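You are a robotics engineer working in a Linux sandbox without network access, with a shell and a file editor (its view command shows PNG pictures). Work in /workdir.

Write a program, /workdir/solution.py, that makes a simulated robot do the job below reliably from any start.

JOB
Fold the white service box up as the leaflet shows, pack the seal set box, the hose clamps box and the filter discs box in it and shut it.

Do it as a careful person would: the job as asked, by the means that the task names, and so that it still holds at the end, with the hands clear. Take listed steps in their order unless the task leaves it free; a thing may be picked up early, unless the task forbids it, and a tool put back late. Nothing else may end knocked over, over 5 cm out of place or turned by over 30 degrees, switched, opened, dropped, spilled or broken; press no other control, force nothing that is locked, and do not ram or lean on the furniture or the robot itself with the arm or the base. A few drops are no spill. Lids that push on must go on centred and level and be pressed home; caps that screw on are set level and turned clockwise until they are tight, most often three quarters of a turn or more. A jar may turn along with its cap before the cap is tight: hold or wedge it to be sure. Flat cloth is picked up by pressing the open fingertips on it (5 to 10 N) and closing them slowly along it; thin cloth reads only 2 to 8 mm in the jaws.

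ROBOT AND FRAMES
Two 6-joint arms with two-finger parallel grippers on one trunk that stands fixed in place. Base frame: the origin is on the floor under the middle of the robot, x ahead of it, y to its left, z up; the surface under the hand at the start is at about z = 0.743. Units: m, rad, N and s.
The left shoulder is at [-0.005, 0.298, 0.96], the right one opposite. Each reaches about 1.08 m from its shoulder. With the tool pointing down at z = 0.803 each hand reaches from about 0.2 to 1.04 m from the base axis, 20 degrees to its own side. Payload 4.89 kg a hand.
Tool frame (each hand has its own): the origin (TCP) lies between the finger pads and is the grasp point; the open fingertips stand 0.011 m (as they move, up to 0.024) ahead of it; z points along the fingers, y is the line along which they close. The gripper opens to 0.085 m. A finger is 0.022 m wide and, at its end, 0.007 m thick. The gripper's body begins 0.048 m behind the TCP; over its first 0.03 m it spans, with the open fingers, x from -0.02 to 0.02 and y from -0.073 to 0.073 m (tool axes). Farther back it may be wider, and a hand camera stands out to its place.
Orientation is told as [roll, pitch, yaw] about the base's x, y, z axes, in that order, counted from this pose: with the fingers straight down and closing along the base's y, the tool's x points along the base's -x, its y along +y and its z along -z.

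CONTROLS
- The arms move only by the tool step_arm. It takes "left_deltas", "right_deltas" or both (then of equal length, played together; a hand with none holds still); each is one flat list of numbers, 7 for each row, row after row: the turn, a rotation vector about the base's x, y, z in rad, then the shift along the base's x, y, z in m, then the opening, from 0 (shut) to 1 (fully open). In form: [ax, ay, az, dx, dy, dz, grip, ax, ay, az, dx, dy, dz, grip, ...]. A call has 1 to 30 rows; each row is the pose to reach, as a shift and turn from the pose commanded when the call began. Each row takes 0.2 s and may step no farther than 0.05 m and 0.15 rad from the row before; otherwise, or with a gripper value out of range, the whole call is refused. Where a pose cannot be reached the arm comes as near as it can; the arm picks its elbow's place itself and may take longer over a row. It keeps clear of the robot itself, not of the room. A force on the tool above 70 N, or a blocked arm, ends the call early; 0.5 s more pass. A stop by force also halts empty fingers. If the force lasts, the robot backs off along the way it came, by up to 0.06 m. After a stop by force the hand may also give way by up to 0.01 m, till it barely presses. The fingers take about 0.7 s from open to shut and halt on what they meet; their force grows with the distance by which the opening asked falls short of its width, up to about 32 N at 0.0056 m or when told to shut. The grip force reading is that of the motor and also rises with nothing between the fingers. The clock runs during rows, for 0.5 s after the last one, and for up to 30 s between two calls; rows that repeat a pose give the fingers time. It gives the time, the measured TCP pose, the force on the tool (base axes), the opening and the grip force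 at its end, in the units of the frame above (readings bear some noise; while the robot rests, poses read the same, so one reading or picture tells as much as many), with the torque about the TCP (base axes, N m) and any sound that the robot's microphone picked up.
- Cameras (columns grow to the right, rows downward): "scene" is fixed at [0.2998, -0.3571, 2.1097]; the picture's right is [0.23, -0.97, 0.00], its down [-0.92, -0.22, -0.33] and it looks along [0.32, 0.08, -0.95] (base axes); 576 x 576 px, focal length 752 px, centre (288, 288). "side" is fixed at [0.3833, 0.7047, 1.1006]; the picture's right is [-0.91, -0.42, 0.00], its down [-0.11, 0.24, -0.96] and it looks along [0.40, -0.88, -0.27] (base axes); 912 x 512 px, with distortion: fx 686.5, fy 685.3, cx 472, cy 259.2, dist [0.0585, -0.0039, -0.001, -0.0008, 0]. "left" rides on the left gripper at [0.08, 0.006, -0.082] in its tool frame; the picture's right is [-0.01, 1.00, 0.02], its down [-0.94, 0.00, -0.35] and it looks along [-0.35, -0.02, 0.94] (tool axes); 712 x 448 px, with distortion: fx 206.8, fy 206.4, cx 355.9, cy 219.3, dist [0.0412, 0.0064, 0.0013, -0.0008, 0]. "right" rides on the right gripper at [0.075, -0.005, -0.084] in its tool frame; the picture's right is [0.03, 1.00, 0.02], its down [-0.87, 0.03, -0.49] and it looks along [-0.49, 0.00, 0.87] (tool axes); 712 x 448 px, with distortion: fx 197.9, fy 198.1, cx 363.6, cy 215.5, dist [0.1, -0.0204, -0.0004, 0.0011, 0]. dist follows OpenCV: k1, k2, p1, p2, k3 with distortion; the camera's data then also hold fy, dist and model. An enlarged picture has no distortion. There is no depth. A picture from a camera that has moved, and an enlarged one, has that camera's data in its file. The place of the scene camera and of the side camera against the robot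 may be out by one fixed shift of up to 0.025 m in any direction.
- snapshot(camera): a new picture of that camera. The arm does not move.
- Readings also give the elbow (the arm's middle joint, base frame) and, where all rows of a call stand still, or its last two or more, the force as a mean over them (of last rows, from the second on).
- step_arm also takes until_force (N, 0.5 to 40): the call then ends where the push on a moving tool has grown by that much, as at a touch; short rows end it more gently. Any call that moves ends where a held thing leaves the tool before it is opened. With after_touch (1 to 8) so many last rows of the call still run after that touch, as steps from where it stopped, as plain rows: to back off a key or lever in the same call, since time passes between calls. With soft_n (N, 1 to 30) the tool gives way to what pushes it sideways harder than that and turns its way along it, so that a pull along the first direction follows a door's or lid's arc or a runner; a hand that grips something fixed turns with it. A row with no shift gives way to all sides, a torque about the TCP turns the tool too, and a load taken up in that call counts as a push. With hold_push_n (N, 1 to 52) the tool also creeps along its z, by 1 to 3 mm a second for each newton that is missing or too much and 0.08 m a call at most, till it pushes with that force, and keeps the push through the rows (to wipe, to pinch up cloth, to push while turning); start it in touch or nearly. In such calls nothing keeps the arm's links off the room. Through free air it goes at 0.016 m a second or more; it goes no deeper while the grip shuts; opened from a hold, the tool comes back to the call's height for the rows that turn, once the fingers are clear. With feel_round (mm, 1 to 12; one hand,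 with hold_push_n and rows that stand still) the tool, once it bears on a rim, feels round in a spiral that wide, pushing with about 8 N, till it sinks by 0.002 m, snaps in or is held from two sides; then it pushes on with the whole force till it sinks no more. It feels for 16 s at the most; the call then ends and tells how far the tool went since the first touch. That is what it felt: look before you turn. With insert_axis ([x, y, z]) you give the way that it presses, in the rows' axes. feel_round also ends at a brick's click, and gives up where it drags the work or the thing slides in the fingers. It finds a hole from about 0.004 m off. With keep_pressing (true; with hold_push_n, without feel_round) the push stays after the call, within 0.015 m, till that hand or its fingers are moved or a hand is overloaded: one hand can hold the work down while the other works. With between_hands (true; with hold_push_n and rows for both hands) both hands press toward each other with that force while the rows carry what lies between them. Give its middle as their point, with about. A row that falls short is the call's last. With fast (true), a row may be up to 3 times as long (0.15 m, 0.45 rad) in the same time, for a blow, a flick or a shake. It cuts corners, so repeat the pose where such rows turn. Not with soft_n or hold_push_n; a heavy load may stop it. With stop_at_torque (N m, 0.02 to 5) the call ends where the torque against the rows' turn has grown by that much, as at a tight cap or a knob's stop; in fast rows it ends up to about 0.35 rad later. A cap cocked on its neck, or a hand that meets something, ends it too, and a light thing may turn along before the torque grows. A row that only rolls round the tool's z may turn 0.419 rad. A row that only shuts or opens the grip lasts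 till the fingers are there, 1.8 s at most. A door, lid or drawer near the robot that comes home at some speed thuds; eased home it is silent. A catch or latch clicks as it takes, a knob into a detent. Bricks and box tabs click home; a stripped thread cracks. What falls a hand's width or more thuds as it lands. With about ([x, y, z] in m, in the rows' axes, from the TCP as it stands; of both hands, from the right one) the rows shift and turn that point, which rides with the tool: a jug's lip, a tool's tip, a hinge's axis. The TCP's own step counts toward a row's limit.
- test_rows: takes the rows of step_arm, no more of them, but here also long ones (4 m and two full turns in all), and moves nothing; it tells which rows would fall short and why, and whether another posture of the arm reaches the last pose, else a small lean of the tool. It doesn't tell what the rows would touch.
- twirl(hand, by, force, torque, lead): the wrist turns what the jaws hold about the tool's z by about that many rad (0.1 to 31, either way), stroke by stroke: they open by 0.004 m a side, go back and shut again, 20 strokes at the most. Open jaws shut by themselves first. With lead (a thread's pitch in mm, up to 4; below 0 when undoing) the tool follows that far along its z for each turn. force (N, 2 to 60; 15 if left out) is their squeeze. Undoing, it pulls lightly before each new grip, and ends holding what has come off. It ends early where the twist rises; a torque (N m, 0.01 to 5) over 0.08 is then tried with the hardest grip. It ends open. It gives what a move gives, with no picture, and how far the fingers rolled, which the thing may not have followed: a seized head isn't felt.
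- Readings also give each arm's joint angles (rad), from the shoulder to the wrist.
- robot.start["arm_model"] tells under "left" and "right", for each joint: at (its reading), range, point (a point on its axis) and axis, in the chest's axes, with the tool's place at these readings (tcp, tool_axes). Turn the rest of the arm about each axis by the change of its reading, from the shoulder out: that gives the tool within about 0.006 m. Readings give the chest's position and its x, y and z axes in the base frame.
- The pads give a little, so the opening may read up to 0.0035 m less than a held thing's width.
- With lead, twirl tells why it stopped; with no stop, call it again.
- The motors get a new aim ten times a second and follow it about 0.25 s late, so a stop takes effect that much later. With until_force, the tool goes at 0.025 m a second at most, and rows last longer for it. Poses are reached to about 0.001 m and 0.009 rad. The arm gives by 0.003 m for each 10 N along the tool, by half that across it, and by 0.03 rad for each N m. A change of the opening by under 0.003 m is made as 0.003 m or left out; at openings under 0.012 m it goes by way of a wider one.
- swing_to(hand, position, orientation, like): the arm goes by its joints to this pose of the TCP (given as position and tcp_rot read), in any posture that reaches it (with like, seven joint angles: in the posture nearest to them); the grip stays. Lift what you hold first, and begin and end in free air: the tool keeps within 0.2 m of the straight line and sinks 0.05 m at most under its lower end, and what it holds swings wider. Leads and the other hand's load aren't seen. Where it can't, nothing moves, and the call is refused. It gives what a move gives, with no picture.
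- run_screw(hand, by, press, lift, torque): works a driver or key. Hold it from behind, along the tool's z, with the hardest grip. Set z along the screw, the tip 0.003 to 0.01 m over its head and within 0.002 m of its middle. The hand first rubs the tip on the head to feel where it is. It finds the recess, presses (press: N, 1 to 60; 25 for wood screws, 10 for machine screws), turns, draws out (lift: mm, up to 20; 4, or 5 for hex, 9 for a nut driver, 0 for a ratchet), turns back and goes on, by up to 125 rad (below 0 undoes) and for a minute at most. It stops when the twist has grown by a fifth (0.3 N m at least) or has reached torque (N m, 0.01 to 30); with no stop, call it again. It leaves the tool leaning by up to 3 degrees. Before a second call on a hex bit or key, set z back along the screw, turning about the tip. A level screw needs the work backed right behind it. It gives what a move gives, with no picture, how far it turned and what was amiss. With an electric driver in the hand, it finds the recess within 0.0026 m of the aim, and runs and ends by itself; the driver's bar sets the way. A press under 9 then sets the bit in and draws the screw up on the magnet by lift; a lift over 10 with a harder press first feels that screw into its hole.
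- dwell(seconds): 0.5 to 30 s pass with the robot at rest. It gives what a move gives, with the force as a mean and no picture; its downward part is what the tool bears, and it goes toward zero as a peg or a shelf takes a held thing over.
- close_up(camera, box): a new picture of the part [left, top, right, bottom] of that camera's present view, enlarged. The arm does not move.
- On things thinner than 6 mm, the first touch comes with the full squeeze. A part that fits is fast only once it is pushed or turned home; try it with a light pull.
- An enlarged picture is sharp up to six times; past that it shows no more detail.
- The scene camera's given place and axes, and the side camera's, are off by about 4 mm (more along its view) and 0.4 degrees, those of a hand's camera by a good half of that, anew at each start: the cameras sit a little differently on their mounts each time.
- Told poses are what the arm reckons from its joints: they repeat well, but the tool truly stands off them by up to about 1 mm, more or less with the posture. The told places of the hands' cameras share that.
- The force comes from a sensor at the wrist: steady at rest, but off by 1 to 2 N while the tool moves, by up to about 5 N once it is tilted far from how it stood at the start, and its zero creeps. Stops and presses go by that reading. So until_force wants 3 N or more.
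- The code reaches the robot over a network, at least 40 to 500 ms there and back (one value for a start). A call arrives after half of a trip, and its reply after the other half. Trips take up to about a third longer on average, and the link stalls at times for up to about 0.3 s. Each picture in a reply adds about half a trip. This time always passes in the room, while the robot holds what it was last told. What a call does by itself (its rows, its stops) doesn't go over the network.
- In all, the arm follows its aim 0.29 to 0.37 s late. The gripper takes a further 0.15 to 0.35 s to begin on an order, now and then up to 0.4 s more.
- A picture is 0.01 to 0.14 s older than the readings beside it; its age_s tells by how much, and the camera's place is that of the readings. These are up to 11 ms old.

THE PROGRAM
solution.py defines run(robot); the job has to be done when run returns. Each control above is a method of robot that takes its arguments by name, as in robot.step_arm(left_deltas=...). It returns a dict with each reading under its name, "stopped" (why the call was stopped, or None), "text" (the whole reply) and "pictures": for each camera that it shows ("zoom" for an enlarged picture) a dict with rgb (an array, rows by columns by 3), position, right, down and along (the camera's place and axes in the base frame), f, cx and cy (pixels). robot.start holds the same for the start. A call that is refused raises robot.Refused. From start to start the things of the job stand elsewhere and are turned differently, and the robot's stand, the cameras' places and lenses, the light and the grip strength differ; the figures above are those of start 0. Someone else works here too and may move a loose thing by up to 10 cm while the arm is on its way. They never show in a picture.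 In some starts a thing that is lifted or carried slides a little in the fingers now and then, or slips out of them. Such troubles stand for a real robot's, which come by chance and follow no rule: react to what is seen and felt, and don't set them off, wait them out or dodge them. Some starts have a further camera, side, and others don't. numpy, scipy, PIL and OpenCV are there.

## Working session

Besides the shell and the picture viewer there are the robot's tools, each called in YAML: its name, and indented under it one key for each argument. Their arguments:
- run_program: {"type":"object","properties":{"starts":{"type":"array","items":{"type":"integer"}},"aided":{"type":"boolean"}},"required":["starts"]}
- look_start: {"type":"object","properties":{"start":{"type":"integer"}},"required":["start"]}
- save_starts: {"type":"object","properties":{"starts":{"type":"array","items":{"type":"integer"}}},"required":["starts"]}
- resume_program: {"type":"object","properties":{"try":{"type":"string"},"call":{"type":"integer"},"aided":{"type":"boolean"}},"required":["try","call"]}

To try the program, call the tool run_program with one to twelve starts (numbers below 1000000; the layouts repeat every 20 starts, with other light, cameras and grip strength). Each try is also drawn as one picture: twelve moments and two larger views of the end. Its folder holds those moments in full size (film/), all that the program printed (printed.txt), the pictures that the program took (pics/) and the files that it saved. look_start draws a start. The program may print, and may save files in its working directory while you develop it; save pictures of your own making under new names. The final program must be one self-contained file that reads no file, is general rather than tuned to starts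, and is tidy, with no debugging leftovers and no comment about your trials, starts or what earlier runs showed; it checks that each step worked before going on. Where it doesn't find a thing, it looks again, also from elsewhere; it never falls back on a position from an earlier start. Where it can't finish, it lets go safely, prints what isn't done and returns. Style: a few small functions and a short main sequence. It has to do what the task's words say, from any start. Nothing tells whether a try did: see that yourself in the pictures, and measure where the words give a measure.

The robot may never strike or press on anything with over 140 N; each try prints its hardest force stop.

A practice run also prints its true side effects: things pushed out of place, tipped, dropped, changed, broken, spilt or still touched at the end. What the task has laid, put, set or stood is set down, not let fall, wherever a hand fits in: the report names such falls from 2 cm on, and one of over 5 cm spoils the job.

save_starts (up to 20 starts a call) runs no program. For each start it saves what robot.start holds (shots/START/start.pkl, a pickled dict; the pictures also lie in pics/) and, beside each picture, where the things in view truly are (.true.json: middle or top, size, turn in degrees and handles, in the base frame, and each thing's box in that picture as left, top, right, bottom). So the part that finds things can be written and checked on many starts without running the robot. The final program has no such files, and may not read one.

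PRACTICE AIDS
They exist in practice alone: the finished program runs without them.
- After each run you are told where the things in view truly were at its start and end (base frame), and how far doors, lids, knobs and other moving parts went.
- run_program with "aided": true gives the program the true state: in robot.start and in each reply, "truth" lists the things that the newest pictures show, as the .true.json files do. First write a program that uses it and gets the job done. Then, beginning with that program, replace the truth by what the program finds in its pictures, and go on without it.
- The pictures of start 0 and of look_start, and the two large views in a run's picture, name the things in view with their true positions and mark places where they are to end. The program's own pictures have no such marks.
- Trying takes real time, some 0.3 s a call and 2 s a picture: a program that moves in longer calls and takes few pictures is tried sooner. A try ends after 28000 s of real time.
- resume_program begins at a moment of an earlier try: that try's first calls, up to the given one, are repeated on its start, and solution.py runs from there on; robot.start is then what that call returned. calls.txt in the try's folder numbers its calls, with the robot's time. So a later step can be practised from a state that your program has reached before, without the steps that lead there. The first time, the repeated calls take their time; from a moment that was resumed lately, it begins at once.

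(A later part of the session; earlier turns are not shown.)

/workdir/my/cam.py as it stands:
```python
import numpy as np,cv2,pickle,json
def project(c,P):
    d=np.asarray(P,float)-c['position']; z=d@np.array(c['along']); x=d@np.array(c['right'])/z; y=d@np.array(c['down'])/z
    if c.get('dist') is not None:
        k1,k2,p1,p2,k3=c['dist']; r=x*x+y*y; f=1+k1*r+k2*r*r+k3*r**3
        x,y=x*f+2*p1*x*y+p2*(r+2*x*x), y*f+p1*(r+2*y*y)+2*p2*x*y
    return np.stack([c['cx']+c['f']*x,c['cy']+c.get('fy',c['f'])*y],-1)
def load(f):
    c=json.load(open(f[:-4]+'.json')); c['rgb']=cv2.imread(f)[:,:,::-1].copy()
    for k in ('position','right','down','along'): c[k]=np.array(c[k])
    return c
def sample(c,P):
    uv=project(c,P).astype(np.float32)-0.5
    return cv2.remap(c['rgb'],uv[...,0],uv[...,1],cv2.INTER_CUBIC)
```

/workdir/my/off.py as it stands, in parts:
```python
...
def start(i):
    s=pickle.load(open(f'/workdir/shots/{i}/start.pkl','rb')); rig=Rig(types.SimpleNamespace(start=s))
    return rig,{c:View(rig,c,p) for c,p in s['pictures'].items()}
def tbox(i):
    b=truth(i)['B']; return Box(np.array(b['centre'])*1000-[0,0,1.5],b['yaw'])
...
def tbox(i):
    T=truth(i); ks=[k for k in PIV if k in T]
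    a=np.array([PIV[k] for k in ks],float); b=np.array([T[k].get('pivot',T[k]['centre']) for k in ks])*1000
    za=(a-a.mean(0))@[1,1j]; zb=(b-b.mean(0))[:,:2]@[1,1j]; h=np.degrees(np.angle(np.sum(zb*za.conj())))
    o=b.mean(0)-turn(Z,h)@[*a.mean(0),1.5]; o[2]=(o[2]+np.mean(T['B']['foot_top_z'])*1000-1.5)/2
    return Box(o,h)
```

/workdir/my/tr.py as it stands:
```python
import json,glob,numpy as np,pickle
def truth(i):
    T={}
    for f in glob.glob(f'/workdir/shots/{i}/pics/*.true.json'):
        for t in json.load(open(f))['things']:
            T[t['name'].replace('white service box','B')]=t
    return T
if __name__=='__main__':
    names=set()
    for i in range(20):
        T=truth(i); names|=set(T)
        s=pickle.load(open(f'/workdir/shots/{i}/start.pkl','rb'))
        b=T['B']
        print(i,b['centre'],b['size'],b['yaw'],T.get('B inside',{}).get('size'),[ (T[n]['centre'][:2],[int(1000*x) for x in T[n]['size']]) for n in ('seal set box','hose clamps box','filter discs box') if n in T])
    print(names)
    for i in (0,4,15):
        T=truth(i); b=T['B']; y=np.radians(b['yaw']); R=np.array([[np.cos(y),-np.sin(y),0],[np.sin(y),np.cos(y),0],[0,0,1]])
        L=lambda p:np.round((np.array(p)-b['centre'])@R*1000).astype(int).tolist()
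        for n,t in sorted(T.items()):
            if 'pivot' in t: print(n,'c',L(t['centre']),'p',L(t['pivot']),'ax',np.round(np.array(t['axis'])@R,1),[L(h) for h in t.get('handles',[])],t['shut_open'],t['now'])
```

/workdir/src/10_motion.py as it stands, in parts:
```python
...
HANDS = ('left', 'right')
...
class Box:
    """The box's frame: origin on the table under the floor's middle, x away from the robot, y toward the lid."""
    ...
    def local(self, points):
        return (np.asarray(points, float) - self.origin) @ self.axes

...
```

```bash
cd /workdir && cp dev/t.py keep/t_044.py
cd my && python3 - <<'E'
from off import *
s=pickle.load(open('/workdir/shots/6/start.pkl','rb'))
np.set_printoptions(precision=3)
for h in HANDS:
    m=s['arm_model'][h]
    for k in m: print(h,k,np.round(m[k],3).tolist() if not isinstance(m[k],str) else m[k])
print([k for k in s])
R=pickle.load(open('tables.pkl','rb'))
for i in range(20):
    T=Box(*R[i]); tr=truth(i); b=tbox(i)
    print(i,T.origin.round(),T.heading,'box',T.local(b.origin)[:2].round(),round(b.heading-T.heading),[T.local(np.array(tr[n]['centre'])*1000)[:2].round().astype(int).tolist() for n in ('seal set box','hose clamps box','filter discs box') if n in tr],[(n[:7],T.local(np.array(tr[n]['centre'])*1000)[:2].round().astype(int).tolist(),round(tr[n]['yaw']-T.heading)) for n in tr if not n.startswith('B') and not n.endswith(' box')])
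E
tail -3 ../runs/044_start6/calls.txt; ls ../runs/044_start6 ../runs/044_start6/film
```

```text
left at [0.319, 0.434, 0.0, 1.411, 1.844, 1.571, 0.319]
left range [[-2.967, 2.967], [-1.658, 1.955], [0.0, 0.0], [0.035, 2.862], [-1.152, 4.765], [-2.967, 2.967], [-3.054, 3.054]]
left point [[0.06, 0.42, 0.0], [0.017, 0.289, 0.0], [0.017, 0.289, 0.0], [0.227, 0.357, 0.386], [0.586, 0.239, 0.28], [0.546, 0.118, 0.28], [0.641, 0.087, 0.18]]
left axis [[0.0, 0.0, -1.0], [0.314, 0.95, 0.0], [0.0, 0.0, 0.0], [0.314, 0.95, 0.0], [-0.314, -0.95, 0.0], [0.95, -0.314, -0.0], [0.0, 0.0, 1.0]]
226 643.1 s step_arm
227 643.4 s snapshot
228 646.8 s step_arm
../runs/044_start6:
calls.txt
film
film.png
pics
printed.txt
solution.py

../runs/044_start6/film:
00_477s.png
01_502s.png
02_529s.png
03_558s.png
04_589s.png
05_594s.png
06_604s.png
07_607s.png
08_627s.png
09_633s.png
10_643s.png
11_647s.pngTraceback (most recent call last):
  File "<stdin>", line 6, in <module>
    return _wrapfunc(a, 'round', decimals=decimals, out=out)
    return _wrapit(obj, method, *args, **kwds)
    result = getattr(arr, method)(*args, **kwds)
numpy._core._exceptions._UFuncOutputCastingError: Cannot cast ufunc 'multiply' output from dtype('float64') to dtype('bool') with casting rule 'same_kind'
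```

View /workdir/runs/044_start6/film.png

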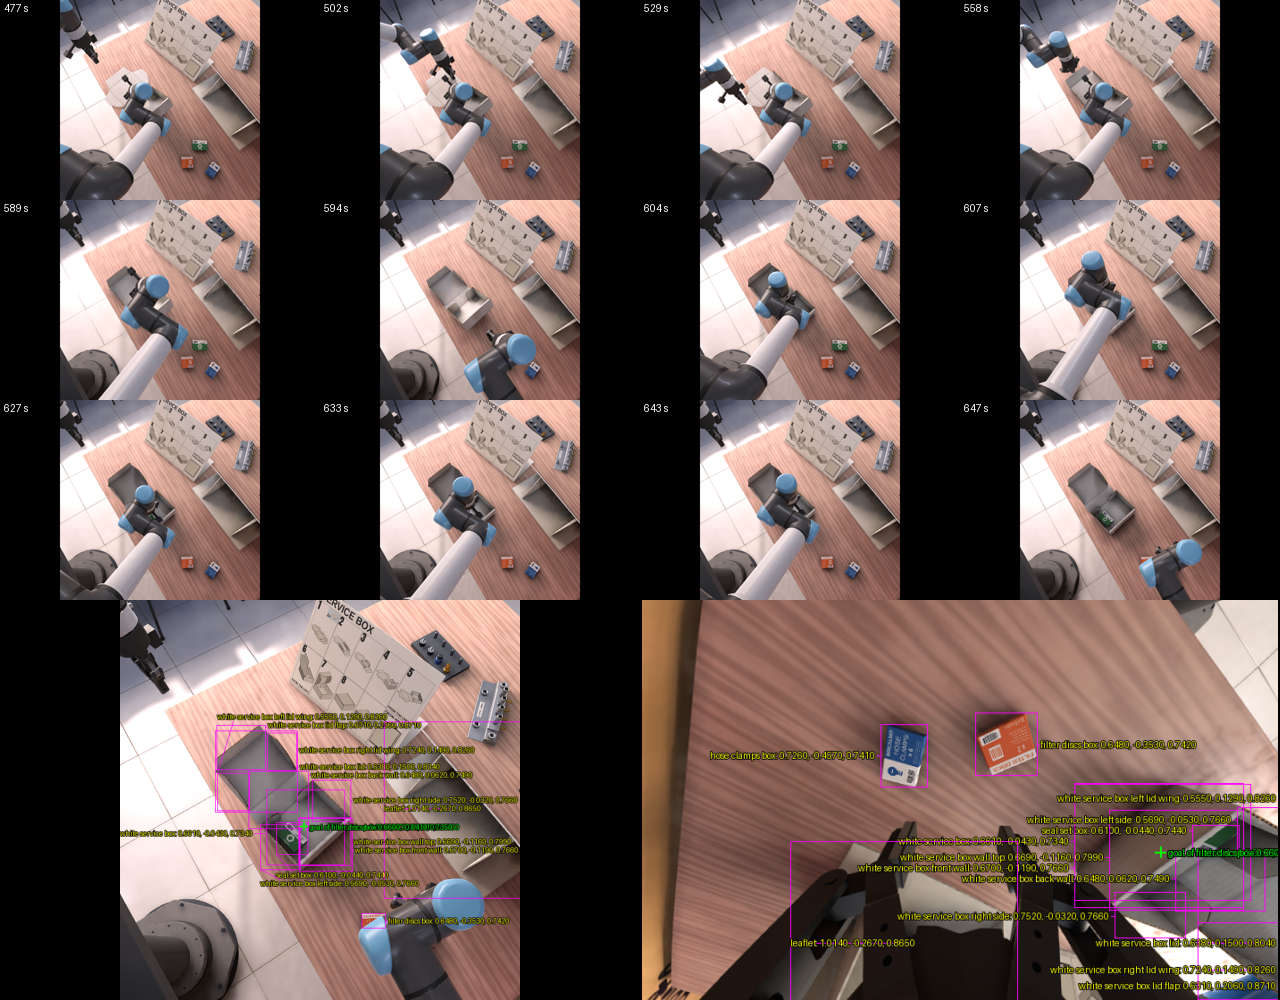

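```bash
cd /workdir/my && python3 - <<'E'
from off import *
s=pickle.load(open('/workdir/shots/6/start.pkl','rb'))
m=s['arm_model']['right']
for k in m: print(k,m[k])
print([k for k in s])
R=pickle.load(open('tables.pkl','rb'))
for i in range(20):
    T=Box(*R[i]); tr=truth(i); b=tbox(i)
    print(i,T.origin.round(),T.heading,'box',T.local(b.origin)[:2].round(),round(b.heading-T.heading),[T.local(np.array(tr[n]['centre'])*1000)[:2].round().astype(int).tolist() for n in ('seal set box','hose clamps box','filter discs box') if n in tr],[(n[:7],T.local(np.array(tr[n]['centre'])*1000)[:2].round().astype(int).tolist(),round(tr[n]['yaw']-T.heading)) for n in tr if not n.startswith('B') and not n.endswith(' box')])
print([truth(i).get('leaflet') for i in range(3)])
E
```

```text
at [-0.34435, -0.4201, 0.0, 2.22425, 1.80415, 1.57097, -0.34331]
range [[-2.96706, 2.96706], [-1.65806, 1.95477], [0.0, 0.0], [0.03491, 2.86234], [-1.15192, 4.76475], [-2.96706, 2.96706], [-3.05433, 3.05433]]
point [[0.06, -0.42, 0.0], [0.1066, -0.2901, 0.0], [0.1066, -0.2901, 0.0], [-0.1008, -0.3549, 0.388], [0.2582, -0.4836, 0.2974], [0.3011, -0.3641, 0.2974], [0.3952, -0.3979, 0.1974]]
axis [[0.0, 0.0, 1.0], [0.3376, 0.9413, 0.0], [0.0, 0.0, 0.0], [0.3376, 0.9413, 0.0], [-0.3376, -0.9413, 0.0], [-0.9413, 0.3376, 0.0], [-0.0001, -0.0002, -1.0]]
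slides [False, False, False, False, False, False, False]
tcp [0.3952, -0.3979, 0.0553]
tool_axes [[-1.0, 0.0011, 0.0001], [0.0011, 1.0, -0.0002], [-0.0001, -0.0002, -1.0]]
['stopped', 'text', 'clock', 'left_position', 'left_tcp_rot', 'left_ft_force', 'left_ft_torque', 'left_width', 'left_gripper_force', 'left_joint angles', 'left_elbow', 'right_position', 'right_tcp_rot', 'right_ft_force', 'right_ft_torque', 'right_width', 'right_gripper_force', 'right_joint angles', 'right_elbow', 'chest position', 'chest axes', 'pictures', 'arm_model']
0 [667. 485. 743.] -13.0 box [ 155. -616.] -19 [[335, -990], [268, -902], [149, -940]] []
1 [319. 427. 739.] -4.5 box [ 173. -507.] -21 [[376, -830], [235, -920], [311, -1041]] []
2 [532. 519. 731.] -5.5 box [ 260. -619.] 3 [[198, -938], [364, -890], [98, -848]] []
3 [517. 632. 732.] 1.0 box [ 120. -532.] 5 [[72, -970], [302, -768], [212, -808]] []
4 [280. 651. 748.] 12.5 box [ 123. -545.] 21 [[158, -877], [291, -967], [138, -966]] [('leaflet', [479, -297], -84)]
5 [412. 654. 743.] 2.0 box [ 197. -563.] -23 [[126, -993], [199, -915], [70, -829]] []
6 [529. 538. 732.] -4.5 box [ 177. -569.] 12 [[292, -844], [275, -976], [189, -878]] []
7 [179. 346. 740.] 36.0 box [ 188. -620.] 16 [[88, -974], [339, -872], [88, -838]] []
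8 [288. 645. 747.] 12.0 box [ 140. -553.] -17 [[301, -982], [72, -921], [309, -810]] []
9 [559. 534. 735.] -13.0 box [ 171. -585.] 31 [[324, -892], [226, -917], [110, -850]] []
10 [469. 516. 738.] 0.5 box [ 139. -631.] -23 [[314, -825], [380, -945], [187, -1016]] []
11 [339. 643. 743.] 12.5 box [ 231. -585.] -21 [[174, -932], [287, -854], [364, -786]] []
12 [489. 602. 744.] -6.0 box [ 246. -660.] -10 [[60, -941], [264, -966], [151, -973]] []
13 [447. 655. 730.] 8.0 box [ 220. -566.] -10 [[99, -919], [320, -978], [197, -900]] []
14 [522. 464. 733.] -15.0 box [ 165. -566.] -34 [[207, -998], [289, -833], [109, -851]] []
15 [339. 576. 731.] 0.0 box [ 237. -480.] 158 [[143, -906], [185, -1022], [313, -990]] []
16 [311. 546. 748.] 12.5 box [ 129. -537.] -7 [[369, -744], [210, -795], [96, -819]] []
17 [421. 596. 732.] 7.5 box [ 156. -625.] 24 [[344, -896], [58, -853], [264, -966]] []
18 [602. 506. 741.] -10.5 box [ 172. -576.] 31 [[133, -1015], [62, -806], [200, -862]] []
19 [613. 573. 750.] -4.5 box [ 179. -558.] -6 [[185, -871], [80, -965], [338, -825]] []
[None, None, None]
```

```bash
cd /workdir && for r in 027 028; do sed -n '/^def trial/,$p' runs/${r}_start6/solution.py; grep -v '^ *$' runs/${r}_start6/printed.txt | cut -c1-200; done; sed -n '/^def trial/,$p' runs/023_start6/solution.py;  grep -v '^ *$' runs/023_start6/printed.txt | cut -c1-160
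```

```text
def trial(rig):
    box=Box([659.3,-43.3,732.5],7.2); L,F=box.lid_hand,box.front_hand
    roll_over(rig,box,F)
    zoom(rig,'side',box.world([0,-70,60]),90)
    zoom(rig,L,box.world([0,-70,30]),70)
    rig.move(F,*[rig.told[F].opened(50)]*5); rep(rig,'open',box)
    zoom(rig,F,box.world([0,-70,40]),70)
[2] near t=291 FL [-2.   1.6 28.9] FR [ 0.1 -0.1 -0.1] sL=87 sR=87 efL=85 efR=85 ebL=82 ebR=83 fw=50 wt=42 iw=2 B=([0.659, -0.043, 0.734], 7.0, 0)
[3] level t=297 FL [-1.4  1.5 28.2] FR [ 2.  -3.4  3.7] sL=88 sR=88 efL=96 efR=95 fw=90 wt=77 iw=13
[4] 250 t=303 FL [-1.7  1.3 28.6] FR [ 1.5 -1.7  3.7] sL=90 sR=90 efL=90 efR=90 fw=89 wt=97 iw=60
[5] 270 t=305 FL [-1.4  1.6 28.6] FR [2.4 5.7 2.3] wt=78 iw=92
0.0184 10.0
[6] shut t=307 FL [-1.5  1.2 28.3] FR [2.  5.  1.8] wt=76 iw=95
0.0177
[11] open t=311 FL [-1.6 -0.3 28.5] FR [ 0.4 -0.5  0.2] sL=89 sR=89 fw=90 wt=78 iw=101
def trial(rig):
    box=Box([659.3,-43.3,732.5],7.2); L,F=box.lid_hand,box.front_hand
    rig.robot.snapshot(camera=F)
    for i in range(4):
        rig.wait(0.5); rep(rig,'w',box); print(rig.reading[F+'_width'])
    rig.move(F,*[rig.told[F].opened(50)]*5); rep(rig,'open',box)
    P=lambda z: box.pose([0,-72,z],Z,-Y)
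    travel(rig,box,F,P(80),100)
    for z in (68,66,64,62,60,58,56,54,80):
        rig.move(F,P(z),step=2); rep(rig,z,box)
    rig.wait(5); rep(rig,'w',box)
[2] w t=309 FL [-1.5  1.  28.2] FR [1.7 3.3 2.2] sL=89 sR=89 efL=90 efR=90 ebL=82 ebR=83 fw=90 wt=77 iw=104 B=([0.659, -0.043, 0.734], 7.0, 0)
0.0097
[3] w t=310 FL [-1.5 -0.4 28.3] FR [-0.6 -2.9  2.9] iw=103
0.0091
[4] w t=312 FL [-1.5 -0.3 28.3] FR [-0.6 -3.   2.9] 
0.0091
[5] w t=313 FL [-1.5 -0.3 28.4] FR [-0.7 -3.   2.9] 
0.0091
[6] open t=315 FL [-1.6 -0.3 28.5] FR [ 0.5 -0.7  0.9] wt=78 iw=101
   ! 8 heard: click, click
[8] 68 t=321 FL [-1.7 -0.2 28.6] FR [ 0.5 -0.7  3.4] wt=80 iw=99
[9] 66 t=322 FL [-1.6 -0.2 28. ] FR [-0.  -0.8  6.2] 
[10] 64 t=324 FL [-1.1 -0.2 28. ] FR [-1.1 -1.3 10.4] 
[11] 62 t=325 FL [-0.7 -0.6 27.8] FR [-2.1 -1.  14.1] wt=83 iw=96
[12] 60 t=326 FL [-0.6 -0.4 27.4] FR [-5.5 -0.5 19. ] wt=86 iw=93
[13] 58 t=327 FL [-0.5 -0.6 27.2] FR [-6.4 -0.9 21.8] wt=88 iw=92
[14] 56 t=328 FL [-0.4 -0.9 27. ] FR [-7.4 -0.8 26. ] wt=89 iw=90
[15] 54 t=329 FL [ 0.2 -1.  26.5] FR [-8.8 -1.  30.3] wt=90 iw=89
[16] 80 t=333 FL [-1.3 -0.  28.1] FR [-0.4 -1.1  0.4] 
[17] w t=339 FL [-1.5 -0.4 28.3] FR [-0.5 -1.   0.3] 
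def trial(rig):
    box=true_box(rig); L,F=box.lid_hand,box.front_hand
    for side in (1,-1):
        hold(rig,box,L,-side*22,35); rep(rig,'hold',box)
        fold_over(rig,box,F,Crease([side*91.5,-15,1.5],X*side,64.5),155,leaning(-Y,20))
        stand_by(rig,box,F)
        box=true_box(rig,box.origin[2])
    for side in (1,-1):
        fold_ear(rig,box,F,side,-1)
    stand_by(rig,box,F); stand_by(rig,box,L); box=true_box(rig,box.origin[2])
    hold(rig,box,F,0,-10,25)
    for side in (1,-1):
        fold_ear(rig,box,L,side,1); square_up(rig,box,L,side)
    stand_by(rig,box,L); stand_by(rig,box,F); box=true_box(rig,box.origin[2])
    hold(rig,box,L,0,30,25);  rep(rig,'sq',box,[F])
    raise_front(rig,box,F)
    roll_over(rig,box,F)
    zoom(rig,F,box.world([0,-70,40]),50)
[6] hold t=11 FL [-2.   0.6 29.6] FR [ 0.2 -0.   0.1] B=([0.66, -0.043, 0.734], 7.0, 0)
   push -1.6 1.5 [7.6 0.9 2.2]
[10] first t=23 FL [-2.8  0.5 30.2] FR [10.3 -0.1 -0.9] sR=22 B=([0.66, -0.044, 0.734], 7.0, 0)
   push -1.6 1.5 [2.7 0.8 3.7]
   push -1.6 3.4 [8.9 1.6 3. ]
[13] again t=29 FL [-2.8  0.3 30.4] FR [9.2 1.3 3. ] sR=5
[14] end t=36 FL [-2.6  0.4 29.8] FR [ 8.8  1.1 13.4] sR=145 efR=-21 ebR=-21
[16] rest t=45 FL [-3.1  0.6 30.4] FR [-0.3 -0.1 -0.2] sR=87 efR=-16 ebR=-16
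[23] hold t=57 FL [-3.1  0.7 30.1] FR [ 0.5 -0.1 -0.5] B=([0.659, -0.043, 0.734], 7.0, 0)
   push -1.0 1.5 [-7.1  0.2  5.5]
[27] first t=67 FL [-1.5  0.7 29.4] FR [-10.5  -1.1   0.1] sL=19
   push -1.0 1.5 [-5.1 -0.9  6. ]
   push -1.0 2.6 [-6.8  0.2  6.4]
   push -1.0 3.2 [-11.    0.1   7.5]
[31] again t=74 FL [-0.5 -0.  29. ] FR [-10.7  -0.8   8.9] sL=3 B=([0.66, -0.043, 0.734], 7.0, 0)
[32] end t=80 FL [ 0.5  0.4 29. ] FR [-13.   -1.8  14.9] sL=148 efL=-27 ebL=-27
[34] rest t=89 FL [-0.4  0.8 30. ] FR [1.  0.1 1.2] sL=88 efL=-24 ebL=-24
[38] 143 t=106 FL [-0.3  0.2 29.6] FR [-0.4 -1.4  0.3] sR=83 efR=144
[40] rest t=115 FL [-0.8  0.8 29.7] FR [0.4 0.6 0.4] sR=82 efR=83
[42] 143 t=126 FL [-0.7  0.9 30.1] FR [ 1.6 -0.9  0.7] sL=86 efL=143
[44] rest t=136 FL [-0.4  1.1 29.7] FR [ 0.7 -0.5  0.2] sL=85 efL=83
[54] 143 t=170 FL [-1.4  0.7  0.6] FR [-0.2  0.4 30.2] ebR=142 B=([0.659, -0.043, 0.734], 7.0, 0)
[56] rest t=179 FL [-0.9  0.  -1.3] FR [-0.2  0.6 30.2] ebR=83
[60] 143 t=197 FL [-0.8  0.8 -0.3] FR [-0.   0.4 30.2] sL=82 sR=88 ebL=142
[62] rest t=206 FL [0.3 0.3 0.9] FR [-0.1  0.2 30. ] ebL=82
[72] sq t=232 FL [-4.1  3.  29. ] FR [ 0.7  0.3 -0.4] sL=90
   push -2.8 1.5 [-1.8 -9.7  4.6]
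[77] 6 t=244 FL [-3.6  3.6 29.1] FR [ 0.5 -8.5 -0.3] fw=3 wt=2 iw=2
[78] 12 t=246 FL [-3.4  3.1 28.9] FR [-0.1 -8.1  2. ] fw=4 wt=7 iw=7
[79] 18 t=248 FL [-3.8  3.6 28.7] FR [ 0.1 -7.9  1.4] fw=8 wt=9 iw=9
[80] 24 t=250 FL [-3.4  3.3 28.8] FR [-0.5 -6.4  1.1] fw=12 wt=12 iw=11
[81] 30 t=252 FL [-2.1  1.1 28.3] FR [-0.1 -5.2  2.3] fw=16 wt=14 iw=13
[82] 36 t=254 FL [-2.2  1.  28.2] FR [ 1.  -0.6 -0.2] fw=2 wt=-1 iw=0
   push -2.8 1.5 [-0.2 -8.2  4.4]
[84] again t=261 FL [-1.7  1.3 28.3] FR [ 0.2 -8.8  4.9] 
[85] 0 t=263 FL [-2.1  1.5 28.6] FR [ 0.2 -5.3  0.5] fw=11 wt=9 iw=8
[86] 8 t=266 FL [-1.8  1.1 28.1] FR [ 0.3 -4.3 -0.5] sL=89 fw=26 wt=12 iw=11
[87] 16 t=268 FL [-1.8  1.2 28.4] FR [ 0.7 -2.5 -0.3] sL=87 sR=86 efL=84 efR=84 fw=48 wt=9 iw=8
[88] 24 t=271 FL [-1.5  1.4 28.3] FR [ 0.7 -2.4  0.8] sL=86 sR=85 efL=87 efR=87 fw=71 wt=6 iw=5
[89] 32 t=273 FL [-1.8  1.6 28.4] FR [ 1.1 -2.4 -0.8] efL=90 efR=90 fw=89 wt=5 iw=4
[90] top t=277 FL [-1.7  1.2 27.9] FR [-3.2 -1.5  8.7] sR=86 efL=97 efR=98 fw=91 wt=74 iw=13
[92] rest t=287 FL [-1.6  1.  28.2] FR [ 0.5 -0.4 -0.4] sL=87 sR=87 efL=85 efR=85 fw=50 wt=42 iw=2
[94] near t=291 FL [-1.5  1.1 28.3] FR [ 1.  -0.6 -0.4] 
[95] 0 t=294 FL [-1.6  1.2 28.2] FR [ 1.  -0.9 -0.9] efL=86 fw=56
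[96] 4 t=296 FL [-1.4  1.2 28.2] FR [ 1.2 -1.8  0.2] sL=86 sR=86 efL=88 efR=88 fw=75
[97] 8 t=298 FL [-1.6  1.1 28.6] FR [ 0.8 -2.1  0.5] efL=92 efR=92 fw=90 wt=50
[98] 12 t=299 FL [-1.5  1.2 28.1] FR [ 0.9 -1.8  5.9] sL=87 sR=87 efL=94 efR=94 wt=73 iw=10
[99] both t=302 FL [-1.6  1.5 28.5] FR [ 1.  -5.6  1.5] sL=88 sR=88 efL=95 efR=95 wt=83 iw=9
[100] 210 t=305 FL [-1.5  1.9 27.9] FR [-1.4 -6.1  5.2] sL=90 sR=90 efL=93 efR=93 wt=93 iw=42
[101] 240 t=308 FL [-1.7  1.6 28.3] FR [2.  2.9 6.4] efL=90 efR=90 wt=99 iw=61
[102] 270 t=311 FL [-1.4 -2.6 28.2] FR [ 3.9 14.5  4.6] fw=89 wt=98 iw=64 B=([0.659, -0.044, 0.734], 7.0, 0)
_force: 61.2
left_joint angles: [0.314, 0.798, 0.0, 1.644, 2.653, 1.171, -1.098]
left_elbow: [0.3469, 0.319, 1.2571]
right_position: [0.6675, -0.1081, 0.7904]
right_tcp_rot: [-0.005, -0.003, 0.12]
right_ft_force: [2.1, 14.9, 4.6]
right_ft_torque: [0.76, 0.79, 0.05]
right_width: 0.0391
right_gripper_force: 57.5
right_joint angles: [0.278, 0.695, 0.0, 1.585, 2.281, 1.576, 0.157]
right_elbow: [0.3192, -0.3391, 1.287]
right joints allow a turn about the tool's z of: [2.793, -3.142]
chest position: [-0.0006, 0.0004, 0.96]
chest axes: [[1.0, 0.0, 0.0007], [0.0, 1.0, -0.0003], [-0.0007, 0.0003, 1.0]]
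```

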